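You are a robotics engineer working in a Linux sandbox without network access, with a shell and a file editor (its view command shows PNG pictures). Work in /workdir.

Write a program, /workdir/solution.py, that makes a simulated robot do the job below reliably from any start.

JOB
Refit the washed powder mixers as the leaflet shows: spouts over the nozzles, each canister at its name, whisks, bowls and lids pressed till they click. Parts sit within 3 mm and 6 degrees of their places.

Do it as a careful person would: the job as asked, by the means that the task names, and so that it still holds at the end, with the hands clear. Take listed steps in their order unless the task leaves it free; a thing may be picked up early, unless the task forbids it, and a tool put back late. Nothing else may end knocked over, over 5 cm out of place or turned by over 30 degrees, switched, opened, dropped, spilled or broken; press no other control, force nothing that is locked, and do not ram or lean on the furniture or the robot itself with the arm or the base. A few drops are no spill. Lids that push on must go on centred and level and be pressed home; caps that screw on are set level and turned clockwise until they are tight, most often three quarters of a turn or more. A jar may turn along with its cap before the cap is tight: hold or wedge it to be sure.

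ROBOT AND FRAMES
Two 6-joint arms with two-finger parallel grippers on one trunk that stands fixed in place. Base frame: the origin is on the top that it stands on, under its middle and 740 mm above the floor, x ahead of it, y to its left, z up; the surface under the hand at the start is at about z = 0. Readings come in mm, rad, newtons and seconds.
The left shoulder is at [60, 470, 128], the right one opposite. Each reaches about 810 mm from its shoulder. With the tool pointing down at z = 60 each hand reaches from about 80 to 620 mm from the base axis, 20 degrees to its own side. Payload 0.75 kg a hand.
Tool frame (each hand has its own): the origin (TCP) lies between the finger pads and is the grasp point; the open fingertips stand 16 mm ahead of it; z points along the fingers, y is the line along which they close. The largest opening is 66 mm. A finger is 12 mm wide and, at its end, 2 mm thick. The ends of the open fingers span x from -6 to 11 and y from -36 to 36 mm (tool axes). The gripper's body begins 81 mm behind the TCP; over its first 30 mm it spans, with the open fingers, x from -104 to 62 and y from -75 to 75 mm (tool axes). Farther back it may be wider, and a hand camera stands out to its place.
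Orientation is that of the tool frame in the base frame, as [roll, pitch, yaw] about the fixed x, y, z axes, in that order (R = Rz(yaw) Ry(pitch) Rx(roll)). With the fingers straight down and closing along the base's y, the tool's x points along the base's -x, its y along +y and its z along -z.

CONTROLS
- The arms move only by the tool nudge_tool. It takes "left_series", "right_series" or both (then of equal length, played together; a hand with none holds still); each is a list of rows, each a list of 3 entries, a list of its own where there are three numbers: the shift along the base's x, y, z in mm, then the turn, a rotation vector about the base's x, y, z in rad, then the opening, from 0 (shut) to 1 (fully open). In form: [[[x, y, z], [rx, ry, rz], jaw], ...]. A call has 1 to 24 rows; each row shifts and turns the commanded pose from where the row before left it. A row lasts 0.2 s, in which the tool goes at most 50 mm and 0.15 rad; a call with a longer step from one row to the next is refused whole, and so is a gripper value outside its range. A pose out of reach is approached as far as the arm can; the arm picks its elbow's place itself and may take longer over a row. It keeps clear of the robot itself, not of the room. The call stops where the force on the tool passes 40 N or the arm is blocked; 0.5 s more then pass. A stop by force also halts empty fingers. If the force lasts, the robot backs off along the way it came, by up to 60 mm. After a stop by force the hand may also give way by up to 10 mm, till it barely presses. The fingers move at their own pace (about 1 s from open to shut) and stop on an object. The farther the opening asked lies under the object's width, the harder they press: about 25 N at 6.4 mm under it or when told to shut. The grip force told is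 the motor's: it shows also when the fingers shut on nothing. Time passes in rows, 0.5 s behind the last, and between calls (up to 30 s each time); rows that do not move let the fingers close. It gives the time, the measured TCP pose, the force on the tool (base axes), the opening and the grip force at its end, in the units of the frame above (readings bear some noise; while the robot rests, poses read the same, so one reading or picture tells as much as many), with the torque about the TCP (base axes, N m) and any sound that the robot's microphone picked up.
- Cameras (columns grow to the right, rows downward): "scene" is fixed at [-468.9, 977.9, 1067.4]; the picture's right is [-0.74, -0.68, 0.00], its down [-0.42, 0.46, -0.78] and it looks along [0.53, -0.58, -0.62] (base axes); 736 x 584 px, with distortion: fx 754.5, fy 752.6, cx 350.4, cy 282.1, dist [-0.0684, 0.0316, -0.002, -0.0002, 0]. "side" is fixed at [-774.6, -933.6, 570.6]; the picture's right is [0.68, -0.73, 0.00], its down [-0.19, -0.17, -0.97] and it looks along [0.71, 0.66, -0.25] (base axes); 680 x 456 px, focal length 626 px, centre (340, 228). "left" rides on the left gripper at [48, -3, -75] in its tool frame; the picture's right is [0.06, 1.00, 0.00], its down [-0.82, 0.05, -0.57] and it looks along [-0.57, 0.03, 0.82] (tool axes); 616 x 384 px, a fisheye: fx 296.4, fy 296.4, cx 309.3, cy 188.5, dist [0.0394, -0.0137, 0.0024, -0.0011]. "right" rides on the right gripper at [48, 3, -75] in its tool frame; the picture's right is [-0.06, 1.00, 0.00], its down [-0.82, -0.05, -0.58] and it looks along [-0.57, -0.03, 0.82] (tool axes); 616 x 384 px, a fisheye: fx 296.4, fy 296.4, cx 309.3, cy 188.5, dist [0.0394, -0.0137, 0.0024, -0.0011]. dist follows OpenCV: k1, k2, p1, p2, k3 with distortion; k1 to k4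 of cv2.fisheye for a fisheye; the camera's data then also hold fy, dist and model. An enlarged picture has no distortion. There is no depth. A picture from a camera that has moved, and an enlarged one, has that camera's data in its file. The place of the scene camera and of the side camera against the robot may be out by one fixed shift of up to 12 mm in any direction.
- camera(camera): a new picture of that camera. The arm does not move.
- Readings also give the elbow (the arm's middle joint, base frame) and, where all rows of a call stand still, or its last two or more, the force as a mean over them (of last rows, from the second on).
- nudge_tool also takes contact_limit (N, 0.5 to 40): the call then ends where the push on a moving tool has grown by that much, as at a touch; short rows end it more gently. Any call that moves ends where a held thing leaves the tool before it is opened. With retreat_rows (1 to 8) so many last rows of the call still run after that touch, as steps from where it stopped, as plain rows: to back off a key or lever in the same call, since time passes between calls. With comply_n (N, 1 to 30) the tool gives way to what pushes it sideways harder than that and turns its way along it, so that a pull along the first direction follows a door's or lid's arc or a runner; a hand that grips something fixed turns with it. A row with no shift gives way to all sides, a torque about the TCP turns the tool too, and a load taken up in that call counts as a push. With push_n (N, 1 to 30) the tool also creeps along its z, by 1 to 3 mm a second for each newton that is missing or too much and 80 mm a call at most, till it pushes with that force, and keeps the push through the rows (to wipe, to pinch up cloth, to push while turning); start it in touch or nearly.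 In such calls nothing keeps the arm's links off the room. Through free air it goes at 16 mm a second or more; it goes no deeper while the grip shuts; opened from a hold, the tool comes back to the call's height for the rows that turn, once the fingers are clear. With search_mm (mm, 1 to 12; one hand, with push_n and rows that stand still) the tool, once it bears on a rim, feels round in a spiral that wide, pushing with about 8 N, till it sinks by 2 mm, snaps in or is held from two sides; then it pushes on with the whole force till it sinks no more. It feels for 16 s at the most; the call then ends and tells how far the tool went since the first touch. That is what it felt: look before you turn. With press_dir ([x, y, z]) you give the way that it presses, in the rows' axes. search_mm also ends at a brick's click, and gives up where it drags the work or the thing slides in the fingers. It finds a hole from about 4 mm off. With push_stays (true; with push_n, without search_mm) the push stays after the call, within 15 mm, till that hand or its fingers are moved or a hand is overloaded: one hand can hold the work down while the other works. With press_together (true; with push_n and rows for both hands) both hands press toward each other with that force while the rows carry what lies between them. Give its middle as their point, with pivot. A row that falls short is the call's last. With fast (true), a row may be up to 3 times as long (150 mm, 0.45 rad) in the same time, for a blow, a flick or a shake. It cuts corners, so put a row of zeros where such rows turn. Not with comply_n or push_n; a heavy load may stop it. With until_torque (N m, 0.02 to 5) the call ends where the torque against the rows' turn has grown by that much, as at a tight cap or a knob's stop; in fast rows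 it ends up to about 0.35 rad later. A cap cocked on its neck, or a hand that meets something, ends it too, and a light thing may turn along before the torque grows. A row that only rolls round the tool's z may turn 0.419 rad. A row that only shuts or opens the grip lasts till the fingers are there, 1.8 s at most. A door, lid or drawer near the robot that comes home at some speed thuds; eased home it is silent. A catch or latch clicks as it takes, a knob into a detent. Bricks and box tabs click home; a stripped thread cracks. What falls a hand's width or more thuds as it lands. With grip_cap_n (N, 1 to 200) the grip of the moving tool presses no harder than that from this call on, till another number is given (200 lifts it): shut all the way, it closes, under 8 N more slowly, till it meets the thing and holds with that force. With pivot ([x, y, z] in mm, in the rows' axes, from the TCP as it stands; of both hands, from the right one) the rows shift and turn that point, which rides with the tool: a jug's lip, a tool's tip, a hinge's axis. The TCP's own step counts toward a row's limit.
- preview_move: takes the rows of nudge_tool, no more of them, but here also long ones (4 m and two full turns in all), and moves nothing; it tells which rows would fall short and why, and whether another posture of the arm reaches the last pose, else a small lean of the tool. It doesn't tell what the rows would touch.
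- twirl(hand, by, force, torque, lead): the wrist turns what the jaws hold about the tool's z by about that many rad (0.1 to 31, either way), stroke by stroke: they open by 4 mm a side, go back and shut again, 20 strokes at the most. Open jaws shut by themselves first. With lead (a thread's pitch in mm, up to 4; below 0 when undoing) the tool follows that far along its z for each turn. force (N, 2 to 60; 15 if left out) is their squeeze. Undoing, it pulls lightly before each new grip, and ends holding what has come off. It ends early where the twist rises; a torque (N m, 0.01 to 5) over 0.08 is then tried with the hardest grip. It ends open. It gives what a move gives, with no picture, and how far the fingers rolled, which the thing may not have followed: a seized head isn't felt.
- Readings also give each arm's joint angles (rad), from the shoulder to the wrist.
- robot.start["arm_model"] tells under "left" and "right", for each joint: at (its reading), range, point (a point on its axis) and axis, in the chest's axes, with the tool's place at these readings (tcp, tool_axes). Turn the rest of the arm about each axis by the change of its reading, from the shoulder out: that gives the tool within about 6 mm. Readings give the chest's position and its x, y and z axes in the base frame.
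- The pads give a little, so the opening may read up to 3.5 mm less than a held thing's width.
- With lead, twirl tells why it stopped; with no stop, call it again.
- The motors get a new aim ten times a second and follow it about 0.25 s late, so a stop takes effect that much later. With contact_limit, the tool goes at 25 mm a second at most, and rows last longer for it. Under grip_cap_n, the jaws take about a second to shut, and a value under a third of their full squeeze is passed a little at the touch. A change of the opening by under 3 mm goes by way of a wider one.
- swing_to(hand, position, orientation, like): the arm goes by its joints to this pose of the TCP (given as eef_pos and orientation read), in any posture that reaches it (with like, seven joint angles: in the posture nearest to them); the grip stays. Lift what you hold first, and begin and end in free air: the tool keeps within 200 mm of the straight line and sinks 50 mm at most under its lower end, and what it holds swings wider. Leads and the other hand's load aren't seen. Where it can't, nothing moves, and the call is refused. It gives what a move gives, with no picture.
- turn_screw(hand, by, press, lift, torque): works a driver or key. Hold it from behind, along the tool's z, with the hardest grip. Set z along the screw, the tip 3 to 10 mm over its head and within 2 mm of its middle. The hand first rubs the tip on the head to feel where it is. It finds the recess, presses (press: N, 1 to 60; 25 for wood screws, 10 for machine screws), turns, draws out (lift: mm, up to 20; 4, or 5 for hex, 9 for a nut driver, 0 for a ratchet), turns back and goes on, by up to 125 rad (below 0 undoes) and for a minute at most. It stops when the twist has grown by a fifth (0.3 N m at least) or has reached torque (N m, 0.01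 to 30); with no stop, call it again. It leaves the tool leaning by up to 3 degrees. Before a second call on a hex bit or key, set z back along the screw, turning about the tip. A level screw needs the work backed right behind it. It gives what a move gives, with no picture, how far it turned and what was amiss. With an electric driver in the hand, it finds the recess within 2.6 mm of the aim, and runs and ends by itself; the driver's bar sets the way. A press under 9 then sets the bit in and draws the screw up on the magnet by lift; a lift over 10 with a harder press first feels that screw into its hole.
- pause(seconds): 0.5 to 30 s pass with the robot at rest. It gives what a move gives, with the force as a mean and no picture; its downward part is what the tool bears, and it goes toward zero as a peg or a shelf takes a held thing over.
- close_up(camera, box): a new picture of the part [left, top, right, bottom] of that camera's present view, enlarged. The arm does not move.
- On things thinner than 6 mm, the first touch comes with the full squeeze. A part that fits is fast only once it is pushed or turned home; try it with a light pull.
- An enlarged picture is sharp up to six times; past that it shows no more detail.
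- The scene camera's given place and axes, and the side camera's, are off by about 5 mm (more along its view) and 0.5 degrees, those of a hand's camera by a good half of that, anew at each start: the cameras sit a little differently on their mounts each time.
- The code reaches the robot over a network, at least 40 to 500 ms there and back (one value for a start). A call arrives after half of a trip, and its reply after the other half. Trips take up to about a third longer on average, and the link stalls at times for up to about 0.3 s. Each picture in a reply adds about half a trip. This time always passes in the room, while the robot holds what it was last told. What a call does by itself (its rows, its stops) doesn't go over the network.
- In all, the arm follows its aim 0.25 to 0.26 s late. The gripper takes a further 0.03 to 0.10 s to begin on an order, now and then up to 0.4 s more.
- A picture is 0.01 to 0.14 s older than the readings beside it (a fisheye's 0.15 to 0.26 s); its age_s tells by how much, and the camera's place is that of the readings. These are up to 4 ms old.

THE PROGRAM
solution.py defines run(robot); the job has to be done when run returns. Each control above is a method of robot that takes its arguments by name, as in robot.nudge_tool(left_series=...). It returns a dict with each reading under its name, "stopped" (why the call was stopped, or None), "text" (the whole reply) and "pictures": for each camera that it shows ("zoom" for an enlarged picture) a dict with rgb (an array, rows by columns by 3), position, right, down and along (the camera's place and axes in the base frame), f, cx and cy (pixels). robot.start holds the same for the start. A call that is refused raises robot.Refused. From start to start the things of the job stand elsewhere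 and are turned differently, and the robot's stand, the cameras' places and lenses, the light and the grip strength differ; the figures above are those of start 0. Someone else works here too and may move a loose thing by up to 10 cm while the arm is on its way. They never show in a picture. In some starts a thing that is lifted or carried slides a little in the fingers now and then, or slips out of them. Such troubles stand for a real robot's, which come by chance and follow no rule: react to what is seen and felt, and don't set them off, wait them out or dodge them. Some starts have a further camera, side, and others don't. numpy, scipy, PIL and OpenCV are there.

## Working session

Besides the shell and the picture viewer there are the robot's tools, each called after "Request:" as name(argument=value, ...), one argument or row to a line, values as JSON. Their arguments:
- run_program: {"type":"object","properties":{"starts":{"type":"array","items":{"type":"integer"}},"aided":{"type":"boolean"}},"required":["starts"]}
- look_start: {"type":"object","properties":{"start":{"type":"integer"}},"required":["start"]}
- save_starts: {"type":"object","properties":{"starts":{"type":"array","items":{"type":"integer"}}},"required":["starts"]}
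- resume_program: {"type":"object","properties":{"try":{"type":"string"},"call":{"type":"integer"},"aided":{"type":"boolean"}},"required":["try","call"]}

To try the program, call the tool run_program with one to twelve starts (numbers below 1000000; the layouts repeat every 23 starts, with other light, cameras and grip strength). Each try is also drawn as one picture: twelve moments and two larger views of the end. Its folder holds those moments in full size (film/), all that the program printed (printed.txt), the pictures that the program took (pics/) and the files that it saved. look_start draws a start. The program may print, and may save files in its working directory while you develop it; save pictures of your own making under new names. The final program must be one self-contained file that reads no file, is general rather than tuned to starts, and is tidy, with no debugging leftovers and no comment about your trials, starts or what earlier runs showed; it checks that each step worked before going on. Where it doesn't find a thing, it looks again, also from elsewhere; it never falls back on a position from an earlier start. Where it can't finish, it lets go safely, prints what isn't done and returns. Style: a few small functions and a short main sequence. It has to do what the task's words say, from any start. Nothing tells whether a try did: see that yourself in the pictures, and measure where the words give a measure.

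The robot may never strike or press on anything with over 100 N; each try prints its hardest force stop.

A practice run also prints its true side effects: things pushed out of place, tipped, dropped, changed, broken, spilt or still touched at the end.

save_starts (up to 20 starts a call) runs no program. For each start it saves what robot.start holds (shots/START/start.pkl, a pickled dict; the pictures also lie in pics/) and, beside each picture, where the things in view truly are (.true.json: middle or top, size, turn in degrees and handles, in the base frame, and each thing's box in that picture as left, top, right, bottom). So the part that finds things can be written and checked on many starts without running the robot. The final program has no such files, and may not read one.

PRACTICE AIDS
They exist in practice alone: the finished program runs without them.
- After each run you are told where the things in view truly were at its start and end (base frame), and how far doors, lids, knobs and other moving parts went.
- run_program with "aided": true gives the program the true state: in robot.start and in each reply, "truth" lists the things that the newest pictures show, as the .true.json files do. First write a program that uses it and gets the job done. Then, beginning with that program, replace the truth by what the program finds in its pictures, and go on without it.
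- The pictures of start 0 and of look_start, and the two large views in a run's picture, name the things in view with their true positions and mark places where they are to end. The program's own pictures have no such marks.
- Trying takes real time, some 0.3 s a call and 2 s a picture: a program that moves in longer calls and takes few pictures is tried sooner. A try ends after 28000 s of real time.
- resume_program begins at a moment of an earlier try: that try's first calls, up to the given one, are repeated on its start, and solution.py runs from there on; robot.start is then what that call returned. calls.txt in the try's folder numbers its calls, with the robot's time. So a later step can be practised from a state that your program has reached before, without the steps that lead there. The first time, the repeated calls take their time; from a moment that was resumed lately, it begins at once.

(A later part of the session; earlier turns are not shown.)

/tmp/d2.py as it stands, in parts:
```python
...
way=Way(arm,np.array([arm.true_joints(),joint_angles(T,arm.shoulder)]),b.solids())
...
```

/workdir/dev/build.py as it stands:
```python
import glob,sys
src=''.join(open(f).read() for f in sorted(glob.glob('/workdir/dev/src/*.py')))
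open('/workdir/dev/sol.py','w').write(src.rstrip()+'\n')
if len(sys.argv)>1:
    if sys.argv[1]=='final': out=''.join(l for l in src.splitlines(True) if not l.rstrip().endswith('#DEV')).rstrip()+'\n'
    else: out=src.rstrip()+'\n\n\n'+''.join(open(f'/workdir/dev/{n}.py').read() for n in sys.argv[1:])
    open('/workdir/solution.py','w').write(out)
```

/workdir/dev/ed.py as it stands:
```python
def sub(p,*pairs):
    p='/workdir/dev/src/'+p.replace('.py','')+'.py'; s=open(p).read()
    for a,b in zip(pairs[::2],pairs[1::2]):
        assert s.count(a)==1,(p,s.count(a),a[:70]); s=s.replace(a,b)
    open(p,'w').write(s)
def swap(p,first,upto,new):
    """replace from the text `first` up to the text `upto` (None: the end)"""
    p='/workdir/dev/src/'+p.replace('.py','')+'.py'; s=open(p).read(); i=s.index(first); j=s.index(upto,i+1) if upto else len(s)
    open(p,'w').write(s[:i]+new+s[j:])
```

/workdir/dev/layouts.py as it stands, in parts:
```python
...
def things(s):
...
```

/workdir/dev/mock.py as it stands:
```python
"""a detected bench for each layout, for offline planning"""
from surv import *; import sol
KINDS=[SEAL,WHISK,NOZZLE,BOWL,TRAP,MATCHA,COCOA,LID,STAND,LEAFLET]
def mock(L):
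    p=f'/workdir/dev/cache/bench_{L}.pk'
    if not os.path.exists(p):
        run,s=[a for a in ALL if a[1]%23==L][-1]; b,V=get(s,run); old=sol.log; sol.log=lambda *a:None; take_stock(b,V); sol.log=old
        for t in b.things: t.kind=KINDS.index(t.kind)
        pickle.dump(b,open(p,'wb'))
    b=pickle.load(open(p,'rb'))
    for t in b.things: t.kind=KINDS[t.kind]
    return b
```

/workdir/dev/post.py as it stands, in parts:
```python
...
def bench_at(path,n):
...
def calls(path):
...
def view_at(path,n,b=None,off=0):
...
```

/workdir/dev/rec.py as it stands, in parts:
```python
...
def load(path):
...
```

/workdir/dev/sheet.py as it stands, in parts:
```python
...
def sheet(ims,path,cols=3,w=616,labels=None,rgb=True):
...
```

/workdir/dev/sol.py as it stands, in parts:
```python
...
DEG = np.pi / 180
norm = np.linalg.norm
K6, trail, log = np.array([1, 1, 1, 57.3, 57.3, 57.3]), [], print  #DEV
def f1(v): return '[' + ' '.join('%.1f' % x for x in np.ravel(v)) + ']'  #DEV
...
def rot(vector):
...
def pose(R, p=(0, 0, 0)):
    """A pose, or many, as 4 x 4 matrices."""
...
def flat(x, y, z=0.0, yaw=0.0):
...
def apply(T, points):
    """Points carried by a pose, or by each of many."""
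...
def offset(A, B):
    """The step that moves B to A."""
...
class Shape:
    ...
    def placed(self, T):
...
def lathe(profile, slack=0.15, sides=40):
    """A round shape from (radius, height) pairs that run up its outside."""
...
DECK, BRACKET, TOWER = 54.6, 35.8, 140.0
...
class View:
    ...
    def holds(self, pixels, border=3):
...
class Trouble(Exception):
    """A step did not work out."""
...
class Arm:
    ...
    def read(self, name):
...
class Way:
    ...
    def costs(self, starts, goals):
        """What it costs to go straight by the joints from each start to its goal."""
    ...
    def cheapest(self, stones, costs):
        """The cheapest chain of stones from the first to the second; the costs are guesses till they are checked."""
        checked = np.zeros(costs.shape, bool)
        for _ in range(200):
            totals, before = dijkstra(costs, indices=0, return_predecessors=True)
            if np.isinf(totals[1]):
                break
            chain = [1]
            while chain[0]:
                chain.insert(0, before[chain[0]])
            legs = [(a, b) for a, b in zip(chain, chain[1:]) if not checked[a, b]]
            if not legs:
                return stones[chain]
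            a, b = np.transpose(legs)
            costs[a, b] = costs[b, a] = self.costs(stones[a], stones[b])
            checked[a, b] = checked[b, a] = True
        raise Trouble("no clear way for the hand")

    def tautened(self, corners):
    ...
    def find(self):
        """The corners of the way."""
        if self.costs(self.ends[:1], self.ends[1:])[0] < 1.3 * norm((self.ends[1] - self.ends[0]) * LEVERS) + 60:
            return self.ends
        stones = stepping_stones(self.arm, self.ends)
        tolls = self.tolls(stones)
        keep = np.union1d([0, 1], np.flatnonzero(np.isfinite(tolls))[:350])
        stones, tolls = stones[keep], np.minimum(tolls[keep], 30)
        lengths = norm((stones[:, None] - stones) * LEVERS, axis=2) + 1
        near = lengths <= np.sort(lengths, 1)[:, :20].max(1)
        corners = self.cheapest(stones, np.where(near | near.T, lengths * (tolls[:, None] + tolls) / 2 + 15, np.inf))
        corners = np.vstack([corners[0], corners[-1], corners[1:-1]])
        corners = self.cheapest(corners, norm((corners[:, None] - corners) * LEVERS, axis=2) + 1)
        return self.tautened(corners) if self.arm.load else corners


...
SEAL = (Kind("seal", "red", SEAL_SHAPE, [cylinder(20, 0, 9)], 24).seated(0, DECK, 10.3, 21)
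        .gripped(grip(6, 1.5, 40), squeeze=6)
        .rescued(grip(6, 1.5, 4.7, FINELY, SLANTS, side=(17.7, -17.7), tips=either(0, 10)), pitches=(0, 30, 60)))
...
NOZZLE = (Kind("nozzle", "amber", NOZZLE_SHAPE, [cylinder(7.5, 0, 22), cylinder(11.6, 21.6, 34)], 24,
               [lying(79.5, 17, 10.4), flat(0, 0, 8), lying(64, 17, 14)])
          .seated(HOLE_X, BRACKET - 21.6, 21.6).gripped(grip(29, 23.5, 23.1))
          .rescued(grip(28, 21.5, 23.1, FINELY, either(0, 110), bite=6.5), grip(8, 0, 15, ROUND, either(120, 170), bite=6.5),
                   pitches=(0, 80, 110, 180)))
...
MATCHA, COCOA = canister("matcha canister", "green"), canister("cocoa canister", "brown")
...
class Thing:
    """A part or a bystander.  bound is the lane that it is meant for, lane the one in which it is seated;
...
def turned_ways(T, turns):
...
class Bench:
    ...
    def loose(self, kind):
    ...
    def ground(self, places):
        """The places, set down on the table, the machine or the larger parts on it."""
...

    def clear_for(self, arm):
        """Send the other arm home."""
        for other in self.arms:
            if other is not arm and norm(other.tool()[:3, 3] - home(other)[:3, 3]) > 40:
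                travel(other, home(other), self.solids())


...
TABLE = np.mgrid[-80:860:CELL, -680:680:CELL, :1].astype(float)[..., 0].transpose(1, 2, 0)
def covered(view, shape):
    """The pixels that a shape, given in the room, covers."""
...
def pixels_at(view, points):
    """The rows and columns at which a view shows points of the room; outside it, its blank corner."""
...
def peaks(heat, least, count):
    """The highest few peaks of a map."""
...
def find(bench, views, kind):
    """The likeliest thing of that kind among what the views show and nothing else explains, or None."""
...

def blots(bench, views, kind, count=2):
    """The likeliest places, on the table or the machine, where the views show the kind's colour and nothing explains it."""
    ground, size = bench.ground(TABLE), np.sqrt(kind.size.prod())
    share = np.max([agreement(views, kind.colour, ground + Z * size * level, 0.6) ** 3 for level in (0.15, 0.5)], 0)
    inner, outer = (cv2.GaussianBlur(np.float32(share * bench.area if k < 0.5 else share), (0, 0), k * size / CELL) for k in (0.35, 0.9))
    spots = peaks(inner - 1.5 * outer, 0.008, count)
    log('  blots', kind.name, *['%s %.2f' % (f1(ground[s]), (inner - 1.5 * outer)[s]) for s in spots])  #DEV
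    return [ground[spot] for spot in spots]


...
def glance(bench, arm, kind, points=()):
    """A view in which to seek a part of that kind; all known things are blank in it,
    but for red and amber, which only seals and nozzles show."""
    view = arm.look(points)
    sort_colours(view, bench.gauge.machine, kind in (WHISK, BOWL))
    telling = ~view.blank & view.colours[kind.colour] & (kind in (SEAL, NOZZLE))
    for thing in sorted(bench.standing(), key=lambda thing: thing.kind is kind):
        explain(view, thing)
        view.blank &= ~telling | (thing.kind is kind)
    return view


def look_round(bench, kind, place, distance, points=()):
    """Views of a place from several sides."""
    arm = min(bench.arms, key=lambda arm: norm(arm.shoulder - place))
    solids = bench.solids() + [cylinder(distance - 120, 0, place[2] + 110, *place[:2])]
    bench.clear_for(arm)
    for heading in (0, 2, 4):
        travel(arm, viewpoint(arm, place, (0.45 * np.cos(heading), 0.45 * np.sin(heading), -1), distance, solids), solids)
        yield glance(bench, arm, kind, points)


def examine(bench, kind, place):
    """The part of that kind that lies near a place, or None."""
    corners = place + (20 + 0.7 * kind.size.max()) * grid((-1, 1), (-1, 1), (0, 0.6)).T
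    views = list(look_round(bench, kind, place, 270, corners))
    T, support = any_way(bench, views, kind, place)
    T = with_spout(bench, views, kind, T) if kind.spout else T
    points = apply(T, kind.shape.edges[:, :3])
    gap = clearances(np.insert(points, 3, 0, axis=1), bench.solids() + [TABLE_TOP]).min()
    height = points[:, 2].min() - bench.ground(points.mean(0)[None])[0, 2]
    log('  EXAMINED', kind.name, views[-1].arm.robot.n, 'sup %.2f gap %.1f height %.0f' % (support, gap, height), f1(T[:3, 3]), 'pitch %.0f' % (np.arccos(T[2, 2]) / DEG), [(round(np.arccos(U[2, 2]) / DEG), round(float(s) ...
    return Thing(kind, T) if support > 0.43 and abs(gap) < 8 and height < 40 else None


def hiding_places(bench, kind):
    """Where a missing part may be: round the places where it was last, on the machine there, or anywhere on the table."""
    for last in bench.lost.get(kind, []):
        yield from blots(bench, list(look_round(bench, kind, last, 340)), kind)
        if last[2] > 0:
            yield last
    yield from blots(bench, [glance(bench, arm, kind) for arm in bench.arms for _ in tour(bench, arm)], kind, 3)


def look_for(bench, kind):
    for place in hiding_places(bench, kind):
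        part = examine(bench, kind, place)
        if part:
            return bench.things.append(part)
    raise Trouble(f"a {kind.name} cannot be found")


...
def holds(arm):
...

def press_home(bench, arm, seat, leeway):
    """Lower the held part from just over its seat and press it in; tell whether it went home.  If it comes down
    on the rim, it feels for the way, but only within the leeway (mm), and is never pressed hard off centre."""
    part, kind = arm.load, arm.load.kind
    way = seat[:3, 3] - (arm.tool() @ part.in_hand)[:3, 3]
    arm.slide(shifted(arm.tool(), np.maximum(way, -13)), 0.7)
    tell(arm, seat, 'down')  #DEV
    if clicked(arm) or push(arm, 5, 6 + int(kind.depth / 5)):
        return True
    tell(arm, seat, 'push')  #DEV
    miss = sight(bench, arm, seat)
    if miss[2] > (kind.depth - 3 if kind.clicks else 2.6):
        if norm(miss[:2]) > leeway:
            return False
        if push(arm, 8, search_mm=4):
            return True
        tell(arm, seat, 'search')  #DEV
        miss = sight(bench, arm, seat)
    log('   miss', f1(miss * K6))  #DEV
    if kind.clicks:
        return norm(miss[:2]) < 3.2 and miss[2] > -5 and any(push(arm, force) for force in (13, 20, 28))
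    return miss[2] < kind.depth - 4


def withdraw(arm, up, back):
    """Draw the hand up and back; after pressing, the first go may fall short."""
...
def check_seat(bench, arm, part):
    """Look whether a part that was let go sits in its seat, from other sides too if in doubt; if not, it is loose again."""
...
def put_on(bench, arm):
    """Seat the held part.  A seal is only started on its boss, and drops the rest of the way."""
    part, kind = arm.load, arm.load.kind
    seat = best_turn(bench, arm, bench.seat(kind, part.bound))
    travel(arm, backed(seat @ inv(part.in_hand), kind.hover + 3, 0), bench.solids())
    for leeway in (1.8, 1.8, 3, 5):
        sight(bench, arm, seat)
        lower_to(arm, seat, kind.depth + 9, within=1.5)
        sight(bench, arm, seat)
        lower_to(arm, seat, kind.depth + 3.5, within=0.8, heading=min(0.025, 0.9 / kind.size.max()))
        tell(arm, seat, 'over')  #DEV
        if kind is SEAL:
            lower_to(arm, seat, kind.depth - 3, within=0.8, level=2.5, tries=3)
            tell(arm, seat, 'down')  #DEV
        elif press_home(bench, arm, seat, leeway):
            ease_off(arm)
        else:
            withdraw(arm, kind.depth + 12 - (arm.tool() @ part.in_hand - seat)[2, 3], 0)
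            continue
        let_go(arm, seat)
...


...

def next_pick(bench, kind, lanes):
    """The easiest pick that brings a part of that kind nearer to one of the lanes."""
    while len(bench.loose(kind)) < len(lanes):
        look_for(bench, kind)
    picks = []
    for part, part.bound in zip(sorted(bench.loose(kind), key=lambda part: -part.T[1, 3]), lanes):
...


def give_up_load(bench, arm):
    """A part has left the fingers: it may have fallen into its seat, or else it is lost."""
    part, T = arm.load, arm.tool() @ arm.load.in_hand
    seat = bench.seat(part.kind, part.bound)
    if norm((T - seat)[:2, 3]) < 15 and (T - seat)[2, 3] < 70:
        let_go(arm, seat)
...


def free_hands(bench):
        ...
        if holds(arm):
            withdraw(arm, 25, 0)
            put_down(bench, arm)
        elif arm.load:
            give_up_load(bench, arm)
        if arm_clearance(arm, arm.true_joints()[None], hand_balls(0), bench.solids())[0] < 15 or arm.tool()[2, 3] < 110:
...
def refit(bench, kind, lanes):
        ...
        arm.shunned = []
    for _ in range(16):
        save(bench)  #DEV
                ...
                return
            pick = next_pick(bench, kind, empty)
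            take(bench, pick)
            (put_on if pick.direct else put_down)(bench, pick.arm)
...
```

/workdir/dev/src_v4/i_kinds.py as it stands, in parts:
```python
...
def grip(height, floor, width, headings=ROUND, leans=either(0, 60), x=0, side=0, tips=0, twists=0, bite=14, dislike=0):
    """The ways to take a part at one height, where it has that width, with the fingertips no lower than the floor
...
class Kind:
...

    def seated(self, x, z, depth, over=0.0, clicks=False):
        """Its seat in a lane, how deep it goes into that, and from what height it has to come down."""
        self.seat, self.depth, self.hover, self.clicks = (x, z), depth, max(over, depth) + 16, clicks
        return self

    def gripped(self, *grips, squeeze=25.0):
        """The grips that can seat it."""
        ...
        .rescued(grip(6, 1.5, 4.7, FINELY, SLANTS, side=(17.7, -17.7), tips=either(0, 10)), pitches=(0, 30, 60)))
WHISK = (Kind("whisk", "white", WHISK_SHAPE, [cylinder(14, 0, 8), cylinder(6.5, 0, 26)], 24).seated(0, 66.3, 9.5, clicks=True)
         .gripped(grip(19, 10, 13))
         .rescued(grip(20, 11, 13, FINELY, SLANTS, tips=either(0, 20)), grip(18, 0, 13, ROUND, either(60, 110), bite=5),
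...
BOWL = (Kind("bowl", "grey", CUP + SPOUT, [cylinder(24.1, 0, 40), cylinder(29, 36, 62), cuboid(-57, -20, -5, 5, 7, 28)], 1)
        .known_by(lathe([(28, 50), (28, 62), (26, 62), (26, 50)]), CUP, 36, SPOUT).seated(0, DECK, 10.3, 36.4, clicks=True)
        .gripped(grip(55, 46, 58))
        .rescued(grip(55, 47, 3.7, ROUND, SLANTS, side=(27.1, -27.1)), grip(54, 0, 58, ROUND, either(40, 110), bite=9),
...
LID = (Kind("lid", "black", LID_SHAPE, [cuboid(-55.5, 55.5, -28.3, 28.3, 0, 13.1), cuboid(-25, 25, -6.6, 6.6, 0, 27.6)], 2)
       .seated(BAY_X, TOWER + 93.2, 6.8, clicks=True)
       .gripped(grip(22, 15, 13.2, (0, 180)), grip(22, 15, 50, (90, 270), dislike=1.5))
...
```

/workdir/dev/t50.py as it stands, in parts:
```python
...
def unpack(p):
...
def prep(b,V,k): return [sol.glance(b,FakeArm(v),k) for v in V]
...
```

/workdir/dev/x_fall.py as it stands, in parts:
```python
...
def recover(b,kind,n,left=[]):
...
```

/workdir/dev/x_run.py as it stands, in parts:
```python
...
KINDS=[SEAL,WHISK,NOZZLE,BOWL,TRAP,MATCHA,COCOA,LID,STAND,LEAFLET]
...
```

```bash
cd /workdir; cat > /tmp/e1.py <<'E'
from ed import *
sub('i_kinds','''    def seated(self, x, z, depth, over=0.0, clicks=False):
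        """Its seat in a lane, how deep it goes into that, and from what height it has to come down."""
        self.seat, self.depth, self.hover, self.clicks = (x, z), depth, max(over, depth) + 16, clicks
''','''    def seated(self, x, z, depth, over=0.0, caught=2.6, clicks=False):
        """Its seat in a lane, how deep it goes into that, from what height it has to come down,
        and how high over the seat it must stop to count as caught on a rim."""
        self.seat, self.depth, self.hover = (x, z), depth, max(over, depth) + 16
        self.caught, self.clicks = caught, clicks
''','.seated(0, 66.3, 9.5, clicks=True)\n         .gripped(','\n         .seated(0, 66.3, 9.5, caught=6.5, clicks=True).gripped(',
'''.seated(0, DECK, 10.3, 36.4, clicks=True)
        .gripped(''','''
        .seated(0, DECK, 10.3, 36.4, caught=4.5, clicks=True).gripped(''',
'6.8, clicks=True)','6.8, caught=3.8, clicks=True)')
sub('m_work','if miss[2] > (kind.depth - 3 if kind.clicks else 2.6):','if miss[2] > kind.caught:',
'def press_home(bench, arm, seat, leeway):','def press_home(bench, arm, seat, leeway, forces):',
'for force in (13, 20, 28))','for force in forces)',
'for leeway in (1.8, 1.8, 3, 5):','for leeway, forces in ((1.8, (13, 20)), (1.8, (13, 20)), (3, (13, 20)), (5, (13, 20, 28))):',
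'press_home(bench, arm, seat, leeway):\n            ease','press_home(bench, arm, seat, leeway, forces):\n            ease')
sub('g_room','''        near = lengths <= np.sort(lengths, 1)[:, :20].max(1)
''','''        near = lengths.argsort(1).argsort(1) < np.where(keep < 2, 70, 20)[:, None]
''','for _ in range(200):','for _ in range(400):',
'''        raise Trouble("no clear way for the hand")
''','''        self.arm.shunned.append(self.ends[1])
        raise Trouble("no clear way for the hand")
''')
sub('l_survey','''            return bench.things.append(part)
''','''            bench.things.append(part)
            return part
''')
sub('n_main','''    while len(bench.loose(kind)) < len(lanes):
        look_for(bench, kind)
    picks = []''','''    picks = []''',
'''def next_pick(''','''def recover(bench, kind, lanes):
    """Find a missing part.  If it has fallen into the seat of one of the lanes and need not click, it may stay there."""
    part = look_for(bench, kind)
    for lane in lanes:
        seat = min(turned_ways(bench.seat(kind, lane), kind.turns), key=lambda way: norm(offset(way, part.T)[3:]))
        if norm((part.T - seat)[:2, 3]) < 5 and part.T[2, 2] > 0.9 and not kind.clicks:
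            part.T, part.bound = seat, lane
            check_seat(bench, bench.nearest_arm(seat[:3, 3]), part)


def next_pick(''',
'''    """A part has left the fingers: it may have fallen into its seat, or else it is lost."""''',
'''    """A part has left the fingers: it may have fallen into its seat, if it need not click, or else it is lost."""''',
'(T - seat)[2, 3] < 70:','(T - seat)[2, 3] < 70 and not part.kind.clicks:',
'''            withdraw(arm, 25, 0)
            put_down''','''            withdraw(arm, 25, 0)
            arm.grip(0)
        if holds(arm):
            put_down''',
'''            pick = next_pick(bench, kind, empty)
''','''            if len(bench.loose(kind)) < len(empty):
                recover(bench, kind, empty)
                continue
            pick = next_pick(bench, kind, empty)
''','for _ in range(16):','for _ in range(24):')
sub('l_survey','arm = min(bench.arms, key=lambda arm: norm(arm.shoulder - place))','arm = bench.nearest_arm(place)')
sub('k_bench','''    def clear_for(''','''    def nearest_arm(self, place):
        return min(self.arms, key=lambda arm: norm(arm.shoulder - place))

    def clear_for(''')
E
PYTHONPATH=$PYTHONPATH:dev python3 /tmp/e1.py; grep -n -A4 "^WHISK\|^BOWL" dev/src/i_kinds.py
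```

```text
97:WHISK = (Kind("whisk", "white", WHISK_SHAPE, [cylinder(14, 0, 8), cylinder(6.5, 0, 26)], 24)
98-         .seated(0, 66.3, 9.5, caught=6.5, clicks=True).gripped(grip(19, 10, 13))
99-         .rescued(grip(20, 11, 13, FINELY, SLANTS, tips=either(0, 20)), grip(18, 0, 13, ROUND, either(60, 110), bite=5),
100-                  pitches=(0, 20, 40, 110)))
101-NOZZLE = (Kind("nozzle", "amber", NOZZLE_SHAPE, [cylinder(7.5, 0, 22), cylinder(11.6, 21.6, 34)], 24,
--
106:BOWL = (Kind("bowl", "grey", CUP + SPOUT, [cylinder(24.1, 0, 40), cylinder(29, 36, 62), cuboid(-57, -20, -5, 5, 7, 28)], 1)
107-        .known_by(lathe([(28, 50), (28, 62), (26, 62), (26, 50)]), CUP, 36, SPOUT)
108-        .seated(0, DECK, 10.3, 36.4, caught=4.5, clicks=True).gripped(grip(55, 46, 58))
109-        .rescued(grip(55, 47, 3.7, ROUND, SLANTS, side=(27.1, -27.1)), grip(54, 0, 58, ROUND, either(40, 110), bite=9),
110-                 grip(9, 0, 48.2, np.r_[-45:46:15, 135:226:15], either(120, 170), bite=9), pitches=(0, 15, 84, 110, 180)))
```

```bash
cat /tmp/bash_jobs.1000/a934f0afe571/stdout | cut -c1-130
```

```text
33
026 101 73 bowl F sup 0.53/0.45 [406. -54. 167.] gap -30 seen 0.00 colour 0.00 vis 1.00 0.96 1.00
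026 101 96 bowl F sup 0.61/0.34 [434. -58. 214.] gap -2 seen 0.04 colour 0.00 vis 1.00 0.92 0.99
026 94 64 whisk F sup 0.78/0.78 [ 206. -291. 2.] gap 2 seen 1.00 colour 0.68 vis 1.00 1.00 1.00
026 95 75 steam F sup 0.63/0.86 [ 130. -170. 21.] gap 1 seen 1.00 colour 0.77 vis 1.00 1.00 1.00
026 96 116 lid F sup 0.80/0.79 [ 97. 244. 27.] gap -1 seen 1.00 colour 0.64 vis 1.00 1.00 1.00
027 101 132 bowl F sup 0.58/0.25 [ 365. -173. 64.] gap -20 seen 0.55 colour 0.00 vis 0.74 0.88 0.80
027 101 139 bowl F sup 0.60/0.67 [407. 57. 166.] gap -31 seen 0.06 colour 0.00 vis 1.00 1.00 1.00
027 101 146 bowl F sup 0.76/0.50 [289. 59. 96.] gap -16 seen 0.63 colour 0.03 vis 0.88 1.00 0.58
027 101 65 bowl F sup 0.72/0.34 [524. -23. 24.] gap -26 seen 0.91 colour 0.00 vis 1.00 1.00 1.00
027 95 104 steam F sup 0.43/0.47 [496. 51. 188.] gap 10 seen 0.53 colour 0.00 vis 1.00 1.00 1.00
027 95 111 steam F sup 0.78/0.78 [294. 200. 1.] gap 1 seen 1.00 colour 0.45 vis 1.00 1.00 1.00
028 111 418 cocoa F sup 0.59/0.48 [392. 46. 176.] gap -28 seen 0.08 colour 0.00 vis 0.95 0.41 0.96
028 111 467 cocoa F sup 0.49/0.47 [366. 55. 226.] gap -28 seen 0.19 colour 0.00 vis 0.98 0.53 0.86
028 111 514 cocoa F sup 0.48/0.40 [367. 53. 226.] gap -27 seen 0.19 colour 0.00 vis 0.98 0.51 0.86
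028 111 56 seal F sup 0.43/0.40 [263. 452. 13.] gap -11 seen 0.23 colour 0.76 vis 0.55 0.53 0.76
028 111 564 cocoa F sup 0.51/0.34 [301. -9. 208.] gap -14 seen 0.66 colour 0.00 vis 0.93 0.76 0.87
028 111 612 cocoa F sup 0.58/0.65 [385. 79. 235.] gap -22 seen 0.00 colour 0.00 vis 0.54 0.07 0.71
029 117 336 steam F sup 0.56/0.48 [400. 145. 35.] gap -6 seen 0.00 colour 0.00 vis 0.82 0.00 0.83
026 100 67 whisk T sup 0.75/0.75 [326. -2. 68.] gap -1 seen 1.00 colour 0.51 vis 1.00 1.00 1.00
026 101 103 bowl T sup 0.71/0.71 [295. -9. 53.] gap -2 seen 0.71 colour 0.81 vis 0.91 0.87 0.90
026 101 80 bowl T sup 0.71/0.71 [296. -9. 53.] gap -2 seen 0.71 colour 0.72 vis 0.91 0.87 0.89
026 102 64 nozzl T sup 0.76/0.77 [278. -41. 61.] gap -1 seen 0.77 colour 1.00 vis 1.00 1.00 1.00
026 92 62 bowl T sup 0.75/0.75 [ 155. -219. 24.] gap -31 seen 1.00 colour 0.97 vis 1.00 1.00 1.00
026 93 123 bowl T sup 0.69/0.69 [224. 210. 24.] gap -31 seen 1.00 colour 0.91 vis 1.00 1.00 1.00
026 93 64 bowl T sup 0.75/0.75 [225. 186. 24.] gap -32 seen 1.00 colour 0.96 vis 1.00 1.00 1.00
026 93 91 bowl T sup 0.74/0.67 [152. 260. 61.] gap -1 seen 1.00 colour 0.29 vis 1.00 1.00 1.00
026 96 61 lid T sup 0.82/0.82 [145. 274. 26.] gap -2 seen 0.91 colour 0.90 vis 0.80 0.93 0.70
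026 96 89 lid T sup 0.82/0.82 [ 95. 244. 27.] gap -1 seen 1.00 colour 0.76 vis 1.00 1.00 1.00
026 98 121 nozzl T sup 0.74/0.54 [206. 239. 9.] gap -1 seen 1.00 colour 0.88 vis 1.00 1.00 1.00
026 98 66 nozzl T sup 0.71/0.73 [135. 160. 5.] gap -3 seen 1.00 colour 0.93 vis 1.00 1.00 1.00
026 98 91 nozzl T sup 0.70/0.70 [160. 269. 31.] gap -3 seen 1.00 colour 0.97 vis 1.00 1.00 1.00
026 99 69 seal T sup 0.91/0.91 [269. 78. 61.] gap 0 seen 0.60 colour 1.00 vis 1.00 1.00 1.00
027 103 62 cocoa T sup 0.56/0.49 [ 65. 173. 73.] gap -14 seen 0.49 colour 0.27 vis 0.62 0.73 0.62
027 95 75 steam T sup 0.86/0.86 [262. 201. 21.] gap 1 seen 1.00 colour 0.64 vis 1.00 1.00 1.00
027 97 64 match T sup 0.48/0.42 [176. 276. 29.] gap -10 seen 1.00 colour 0.91 vis 0.96 1.00 1.00
028 104 172 nozzl T sup 0.71/0.71 [139. -25. 0.] gap 0 seen 1.00 colour 0.93 vis 1.00 1.00 1.00
028 105 348 match T sup 0.69/0.69 [148. 53. -0.] gap -1 seen 1.00 colour 0.78 vis 0.99 0.95 1.00
028 108 189 nozzl T sup 0.76/0.68 [ 138. -212. 7.] gap -0 seen 1.00 colour 0.85 vis 1.00 1.00 1.00
028 108 261 bowl T sup 0.71/0.71 [ 304. -158. -1.] gap -1 seen 1.00 colour 0.95 vis 1.00 1.00 1.00
028 110 86 seal T sup 0.90/0.90 [253. 171. 1.] gap 1 seen 1.00 colour 0.87 vis 1.00 1.00 1.00
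028 111 63 seal T sup 0.90/0.90 [171. 156. 2.] gap 2 seen 1.00 colour 0.92 vis 1.00 1.00 1.00
028 112 398 lid T sup 0.85/0.86 [ 527. -140. 0.] gap -0 seen 1.00 colour 0.90 vis 1.00 1.00 1.00
028 114 268 steam T sup 0.80/0.80 [573. 166. 2.] gap 2 seen 0.89 colour 0.86 vis 1.00 1.00 1.00
028 115 190 nozzl T sup 0.72/0.72 [ 39. -111. -0.] gap -0 seen 1.00 colour 0.97 vis 1.00 1.00 1.00
029 116 105 seal T sup 0.92/0.92 [317. 5. 56.] gap -0 seen 0.61 colour 1.00 vis 0.91 0.91 0.91
029 116 137 seal T sup 0.93/0.93 [317. 6. 56.] gap -0 seen 0.59 colour 1.00 vis 0.88 0.92 0.88
029 116 169 seal T sup 0.93/0.93 [316. 6. 56.] gap -1 seen 0.61 colour 1.00 vis 0.86 0.89 0.88
029 116 242 seal T sup 0.94/0.81 [316. 2. 62.] gap -4 seen 0.22 colour 1.00 vis 0.89 0.93 0.89
029 116 76 seal T sup 0.92/0.92 [317. 5. 56.] gap 0 seen 0.67 colour 1.00 vis 0.91 0.91 0.91
029 117 278 steam T sup 0.45/0.52 [721. 118. 34.] gap 0 seen 1.00 colour 0.03 vis 1.00 1.00 1.00
029 117 386 steam T sup 0.83/0.83 [210. 503. 0.] gap -8 seen 1.00 colour 0.64 vis 1.00 0.96 1.00
029 119 374 cocoa T sup 0.66/0.66 [230. 353. -3.] gap -3 seen 0.77 colour 0.53 vis 0.79 0.72 0.55
029 120 96 seal T sup 0.89/0.89 [313. -52. 56.] gap -0 seen 0.52 colour 1.00 vis 0.91 0.91 0.91
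029 122 208 whisk T sup 0.71/0.70 [ 182. -155. 3.] gap 3 seen 1.00 colour 0.59 vis 1.00 1.00 1.00
029 127 50 seal T sup 0.97/0.97 [196. 191. 0.] gap 0 seen 1.00 colour 0.92 vis 1.00 1.00 1.00
```

```bash
cd /workdir; cat > /tmp/d3.py <<'E'
import sys
sys.path.insert(0,'/workdir/dev')
from post import *
B=sum((lathe([(122,0),(122,14),(96,14),(80,80),(62,80),(62,170),(1,170)],sides=16).placed(flat(60,y)) for y in (470,-470)),
      lathe([(48,0),(48,85),(1,85)],sides=12)+lathe([(20,0),(20,450)],sides=8).placed(pose(rot(-20*DEG*Y),(10,0,60))))
ims=[]
for run,n in (('029_start117',258),('029_start117',263),('029_start117',260),('029_start117',12),('029_start117',10),('029_start117',31)):
    C=calls(run)
    while not C[n][2].get('pictures'): n+=1
    b=bench_at(run,max(n,60))
    for a in b.arms: a.fix=np.eye(4)
    _,a,v=view_at(run,n,b); m=covered(v,B); im=(255*(v.rgb/255.)**.6).astype(np.uint8).copy()
    e=m&~(cv2.erode(np.uint8(m),np.ones((3,3)))>0); im[e]=(255,0,0); ims.append(im)
sheet(ims,'pics/a.png',cols=3,w=560)
E
rm -f pics/a.png; python3 /tmp/d3.py
```

```text
(no output)
```

View /workdir/pics/a.png

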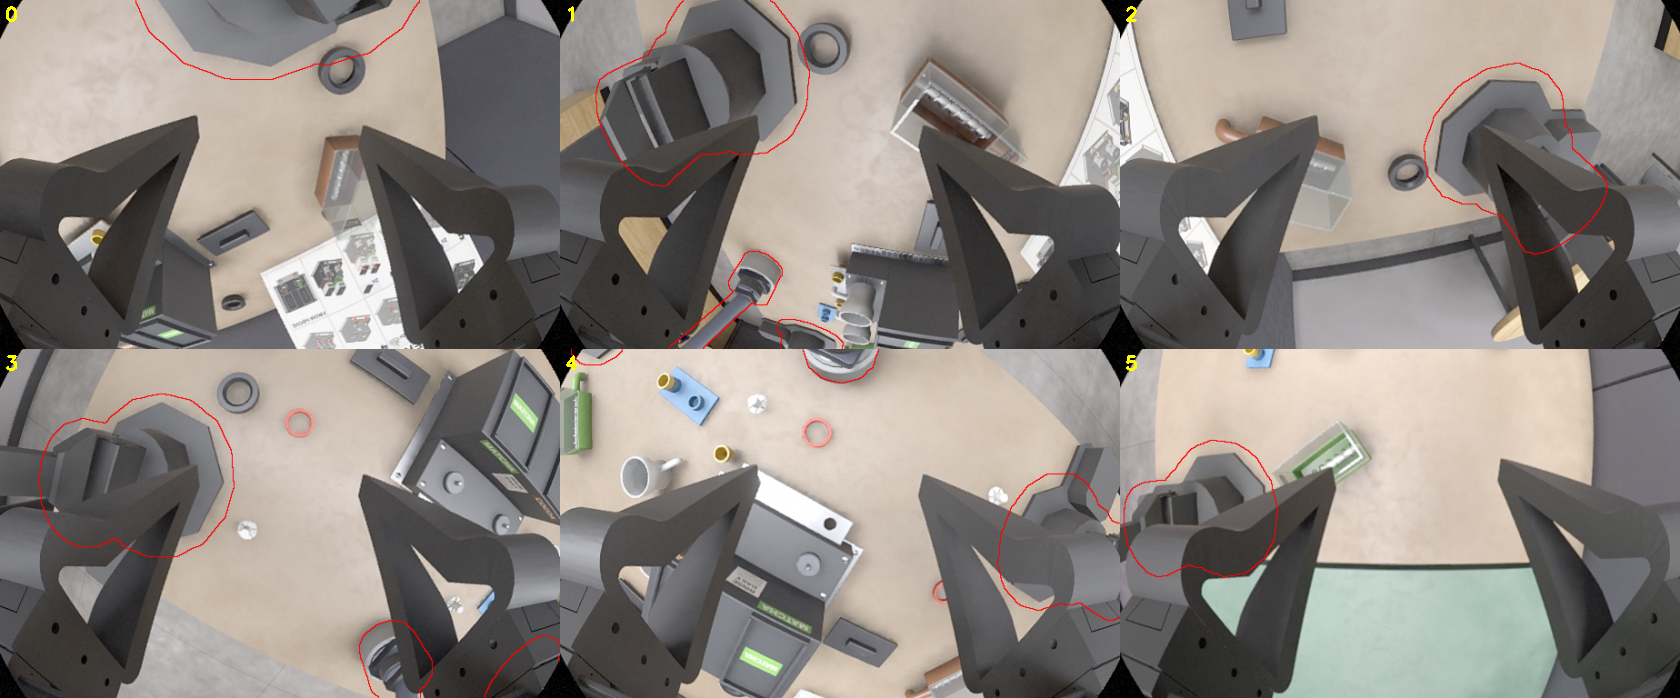

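```bash
cd /workdir; tail -12 dev/src/c_models.py; cat > /tmp/e2.py <<'E'
from ed import *
sub('l_survey','''    telling = ~view.blank & view.colours[kind.colour] & (kind in (SEAL, NOZZLE))
''','''    telling = ~view.blank & view.colours[kind.colour] & (kind in (SEAL, NOZZLE))
    view.blank |= covered(view, ROBOT_SHAPE)
''','''    return Thing(kind, T) if support > 0.43 and abs(gap) < 8 and height < 40 else None
''','''    coloured = np.mean([view.colours[kind.colour][pixels_at(view, apply(T, kind.specks))] for view in views])
    least = 0.42 if kind in (MATCHA, COCOA) else 0.57
    return Thing(kind, T) if support > least and coloured > 0.1 and abs(gap) < 10 and height < 40 else None
''','''        yield from blots(bench, list(look_round(bench, kind, last, 340)), kind)
''','''        nearness = 1 / (1 + (norm(TABLE[..., :2] - last[:2], axis=2) / 200) ** 2)
        yield from blots(bench, list(look_round(bench, kind, last, 340)), kind, 2, nearness)
''')
sub('l_find','def blots(bench, views, kind, count=2):','def blots(bench, views, kind, count, odds=1.0):',
'''    spots = peaks(inner - 1.5 * outer, 0.008, count)
    log('  blots', kind.name, *['%s %.2f' % (f1(ground[s]), (inner - 1.5 * outer)[s]) for s in spots])  #DEV
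''','''    spots = peaks(odds * (inner - 1.5 * outer), 0.006, count)
    log('  blots', kind.name, *['%s %.3f' % (f1(ground[s]), (odds * (inner - 1.5 * outer))[s]) for s in spots])  #DEV
''')
s=open('/workdir/dev/src/c_models.py').read().rstrip('\n')
print(s[-300:])
E
PYTHONPATH=$PYTHONPATH:dev python3 /tmp/e2.py >/dev/null; grep -n "^def \|^[A-Z_]* =" dev/src/c_models.py | cut -c1-80
```

```text
SPOUT = pipe([(-22, 23)] + bend((-44, 21), (-52, 20.3), (-52, 13)) + [(-52, 7.3)], 5)
TRAP_SHAPE = lathe([(21.9, 0), (24.2, 0), (24.2, 8), (29, 8), (29, 18), (28.5, 20), (20.9, 20), (16.9, 13.4), (21.9, 10.8), (21.9, 0)])
CHUTE = pipe([(-55, 23)] + bend((-86, 23), (-96.4, 23), (-96.4, 12)) + [(-96.4, 5)], 9.2, 0.6)
CANISTER_SHAPE = (walls(-55.1, 55.1, -27.9, 27.9, 0, 35.3, 2.7, 0.4) + walls(-55.1, 55.1, -27.9, 27.9, 35.3, 100, 2.7).clear()
                  + CHUTE + label([(-55.1, 22.5, 63.3), (-55.1, -22.5, 63.3), (-55.1, -22.5, 79.2), (-55.1, 22.5, 79.2)]))
LID_SHAPE = (box(-55.5, 55.5, -28.25, 28.25, 6.8, 13.1, 0.3) + box(-51.3, 51.3, -24.1, 24.1, 0, 6.8, 0.4)
             + box(-25, 25, -6.6, 6.6, 13.1, 27.6, 0.6))
STAND_SHAPE = sum((lathe([(11.4, 8), (11.4, 22), (8.5, 22), (8.5, 8)], 0.5, 16).placed(flat(x, 0)) for x in (26, -26)),
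                  box(-50, 50, -25, 25, 0, 8, 0.6))
LEAFLET_SHAPE = solid([(-96.5, 210, 0), (-96.5, -210, 0), (0, -210, 265), (0, 210, 265)], [[0, 1, 2, 3]], 1.5, spacing=6)


5:LANES = (55.0, -55.0)
10:def bend(start, corner, end, count=5):
15:def machine_shape():
29:def finger_shape():
37:def fingers(gap):
44:SEAL_SHAPE = lathe([(16.55, 0), (18.8, 0), (20, 1.3), (20, 7.7), (18.8, 9), (
45:WHISK_SHAPE = lathe([(0, 0), (14, 0), (14, 1.4), (6.47, 1.4)] + bend((6.47, 2
46:NOZZLE_SHAPE = lathe([(5, 0), (7.53, 0), (7.53, 21.6), (11.55, 21.6), (11.55,
48:CUP = lathe([(24.1, 0), (24.1, 32), (25, 36), (28.1, 42), (29, 46), (29, 62),
50:SPOUT = pipe([(-22, 23)] + bend((-44, 21), (-52, 20.3), (-52, 13)) + [(-52, 7
51:TRAP_SHAPE = lathe([(21.9, 0), (24.2, 0), (24.2, 8), (29, 8), (29, 18), (28.5
52:CHUTE = pipe([(-55, 23)] + bend((-86, 23), (-96.4, 23), (-96.4, 12)) + [(-96.
53:CANISTER_SHAPE = (walls(-55.1, 55.1, -27.9, 27.9, 0, 35.3, 2.7, 0.4) + walls(
55:LID_SHAPE = (box(-55.5, 55.5, -28.25, 28.25, 6.8, 13.1, 0.3) + box(-51.3, 51.
57:STAND_SHAPE = sum((lathe([(11.4, 8), (11.4, 22), (8.5, 22), (8.5, 8)], 0.5, 1
59:LEAFLET_SHAPE = solid([(-96.5, 210, 0), (-96.5, -210, 0), (0, -210, 265), (0,
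```

```bash
cd /workdir; cat > /tmp/e3.py <<'E'
from ed import *
sub('c_models','''1.5, spacing=6)
''','''1.5, spacing=6)
ARM_FOOT = lathe([(114, 0), (114, 14), (90, 14), (76, 80), (62, 80), (62, 170), (1, 170)], sides=16)
ROBOT_SHAPE = (ARM_FOOT.placed(flat(60, 470)) + ARM_FOOT.placed(flat(60, -470)) + lathe([(54, 0), (54, 45), (30, 85)], sides=12)
               + lathe([(20, 0), (20, 450)], sides=8).placed(pose(rot(-20 * DEG * Y), (10, 0, 60))))
''')
E
PYTHONPATH=$PYTHONPATH:dev python3 /tmp/e3.py; python3 dev/build.py; cat > dev/t51.py <<'E'
"""local blots on recorded views"""
from t50 import *
sol.log=lambda *a:None
for f in sorted(glob.glob('/workdir/dev/cache/look_*.pk')):
    r=pickle.load(open(f,'rb')); k=KINDS[r['k']]
    if not r['bl'] or r['n']>470 or not r['bl'][0].lost.get(r['k']) is not None: continue
    b,V=unpack(r['bl'])
    last=b.lost[k]; last=last[0] if isinstance(last,list) else last
    V=prep(b,V,k); out=[]; sol.log=lambda *a:out.extend(a[2:])
    sol.blots(b,V,k,2,1/(1+(norm(TABLE[...,:2]-last[:2],axis=2)/200)**2))
    print(r['run'][:3],r['run'][9:],r['n'],k.name[:5],'T' if r['good'] else 'F',r['pos'][:2].round(),'|',*out,'| was',r['line'][8+len(k.name):])
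E
python3 dev/t51.py | sed 's/\.0 / /g; s/\.0\]/]/g; s/  */ /g' | cut -c1-170
```

```text
026 100 67 whisk T [326. -2.] | [312 0 54.5] 0.135 | was [312 0 54.5] 0.19
026 101 66 bowl F [517. 518.] | [288 0 54.6] 0.017 [472 -60 140.1] 0.016 | was [512 552 0] 0.08 [476 -60 140.1] 0.07
026 101 96 bowl F [447. -31.] | [468 -56 140.1] 0.025 [292 0 54.6] 0.016 | was [472 -60 140.1] 0.11
026 102 64 nozzl T [278. -41.] | [260 -52 54.6] 0.212 | was [260 -52 54.6] 0.29 [132 208 0] 0.14
026 92 62 bowl T [ 154. -219.] | [124 -208 0] 0.233 | was [124 -208 0] 0.33
026 93 123 bowl T [224. 210.] | [208 184 0] 0.223 | was [208 184 0] 0.34 [448 24 140] 0.23
026 93 64 bowl T [226. 186.] | [240 156 0] 0.238 | was [240 156 0] 0.34 [448 -8 140] 0.25
026 93 91 bowl T [152. 260.] | [152 264 0] 0.135 | was [156 264 0] 0.17
026 94 64 whisk F [ 206. -291.] | [200 -288 0] 0.109 | was [200 -288 0] 0.22 [20 88 0] 0.09
026 95 69 steam F [475. -59.] | [132 -172 0] 0.122 | was [448 -36 140] 0.23 [132 -172 0] 0.18
026 96 116 lid F [ 96. 244.] | [96 244 0] 0.227 | was [100 244 0] 0.29 [376 124 139.9] 0.22
026 96 61 lid T [145. 275.] | [140 272 0] 0.220 | was [144 272 0] 0.28 [380 120 139.9] 0.24
026 96 89 lid T [ 95. 244.] | [96 244 0] 0.224 | was [96 244 0] 0.29 [372 132 139.9] 0.19
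026 98 121 nozzl T [204. 239.] | [180 240 0] 0.234 | was [180 240 0] 0.34
026 98 66 nozzl T [135. 160.] | [120 144 0] 0.240 | was [120 144 0] 0.35 [224 468 0] 0.14
026 98 91 nozzl T [160. 269.] | [160 268 0] 0.254 | was [160 268 0] 0.36 [224 472 0] 0.19
026 99 69 seal T [269. 78.] | [268 76 54.4] 0.115 | was [268 76 54.4] 0.21 [356 392 0] 0.12
027 101 65 bowl F [535. -51.] | [472 -56 140.1] 0.019 [292 12 54.6] 0.017 | was [476 -60 140.1] 0.08 [508 556 0] 0.07
027 101 85 bowl F [178. 93.] | [160 120 0] 0.017 [380 -80 140.1] 0.017 | was [148 128 0] 0.22 [220 16 0] 0.14
027 103 62 cocoa T [ 87. 182.] | [100 192 0] 0.132 | was [100 192 0] 0.20
027 95 104 steam F [478. 27.] | [288 196 0] 0.085 [452 40 140] 0.038 | was [456 32 140] 0.21 [288 196 0] 0.12
027 95 68 steam F [465. 45.] | [256 200 0] 0.114 | was [452 16 140] 0.23 [260 204 0] 0.17
027 97 64 match T [165. 310.] | [168 296 0] 0.163 | was [168 296 0] 0.23
028 104 172 nozzl T [139. -25.] | [140 -28 0] 0.116 | was [140 -28 0] 0.14
028 105 348 match T [148. 53.] | [144 44 0] 0.155 | was [144 48 0] 0.17
028 108 189 nozzl T [ 137. -212.] | [116 -212 0] 0.158 | was [116 -212 0] 0.16
028 108 261 bowl T [ 304. -158.] | [296 -156 0] 0.133 | was [296 -160 0] 0.15
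028 111 467 cocoa F [371. -6.] | | was 
028 111 56 seal F [269. 457.] | [168 156 0] 0.074 [276 448 0] 0.033 | was [276 448 0] 0.09 [168 156 0] 0.09
028 112 398 lid T [ 527. -139.] | [528 -140 0] 0.212 | was [524 -140 0] 0.23
028 114 268 steam T [573. 166.] | [580 168 0] 0.106 | was [580 168 0] 0.12 [352 -24 140] 0.10
028 115 190 nozzl T [ 39. -111.] | [40 -112 0] 0.167 | was [40 -112 0] 0.19
029 116 105 seal T [317. 5.] | [316 4 54.6] 0.076 | was [316 4 54.6] 0.12 [448 352 0] 0.06
029 116 137 seal T [317. 6.] | [316 4 54.6] 0.112 | was [316 4 54.6] 0.11 [444 356 0] 0.05
029 116 169 seal T [316. 6.] | [316 8 54.6] 0.115 | was [316 8 54.6] 0.11 [452 352 0] 0.07
029 116 242 seal T [317. 2.] | [320 -12 54.6] 0.053 | was [320 -12 54.6] 0.05 [440 352 0] 0.05
029 117 271 steam F [21. 56.] | [220 504 0] 0.058 | was [24 80 0] 0.02 [684 120 0] 0.01
029 117 357 steam F [296. -12.] | | was [320 -24 140] 0.07
029 122 208 whisk T [ 182. -155.] | [180 -156 0] 0.177 | was [180 -156 0] 0.18
029 127 50 seal T [196. 191.] | [192 196 0] 0.072 | was [192 196 0] 0.08 [300 460 0] 0.07
```

```bash
cd /workdir; cat > /tmp/e4.py <<'E'
from ed import *
sub('n_main','''            part.T, part.bound = seat, lane
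            check_seat(bench, bench.nearest_arm(seat[:3, 3]), part)
''','''            part.T, part.bound, arm = seat, lane, bench.nearest_arm(seat[:3, 3])
            bench.clear_for(arm)
            check_seat(bench, arm, part)
''')
E
PYTHONPATH=$PYTHONPATH:dev python3 /tmp/e4.py; python3 dev/build.py; export OMP_NUM_THREADS=1 OPENBLAS_NUM_THREADS=1; cat >> /tmp/d2.py <<'E'
import time; t=time.time(); c=way.find(); print('WAY',len(c),way.costs(c[:-1],c[1:]).sum(),time.time()-t)
E
python3 /tmp/d2.py | tail -1; python3 dev/t48.py 0 & python3 dev/t48.py 1; wait; python3 dev/build.py x_run
```

```text
WAY 5 1282.171639919711 0.249267578125
38 cases 0 fail median cost 1102 mean 1158 0.24s
44 cases 0 fail median cost 1087 mean 1286 0.24s
```

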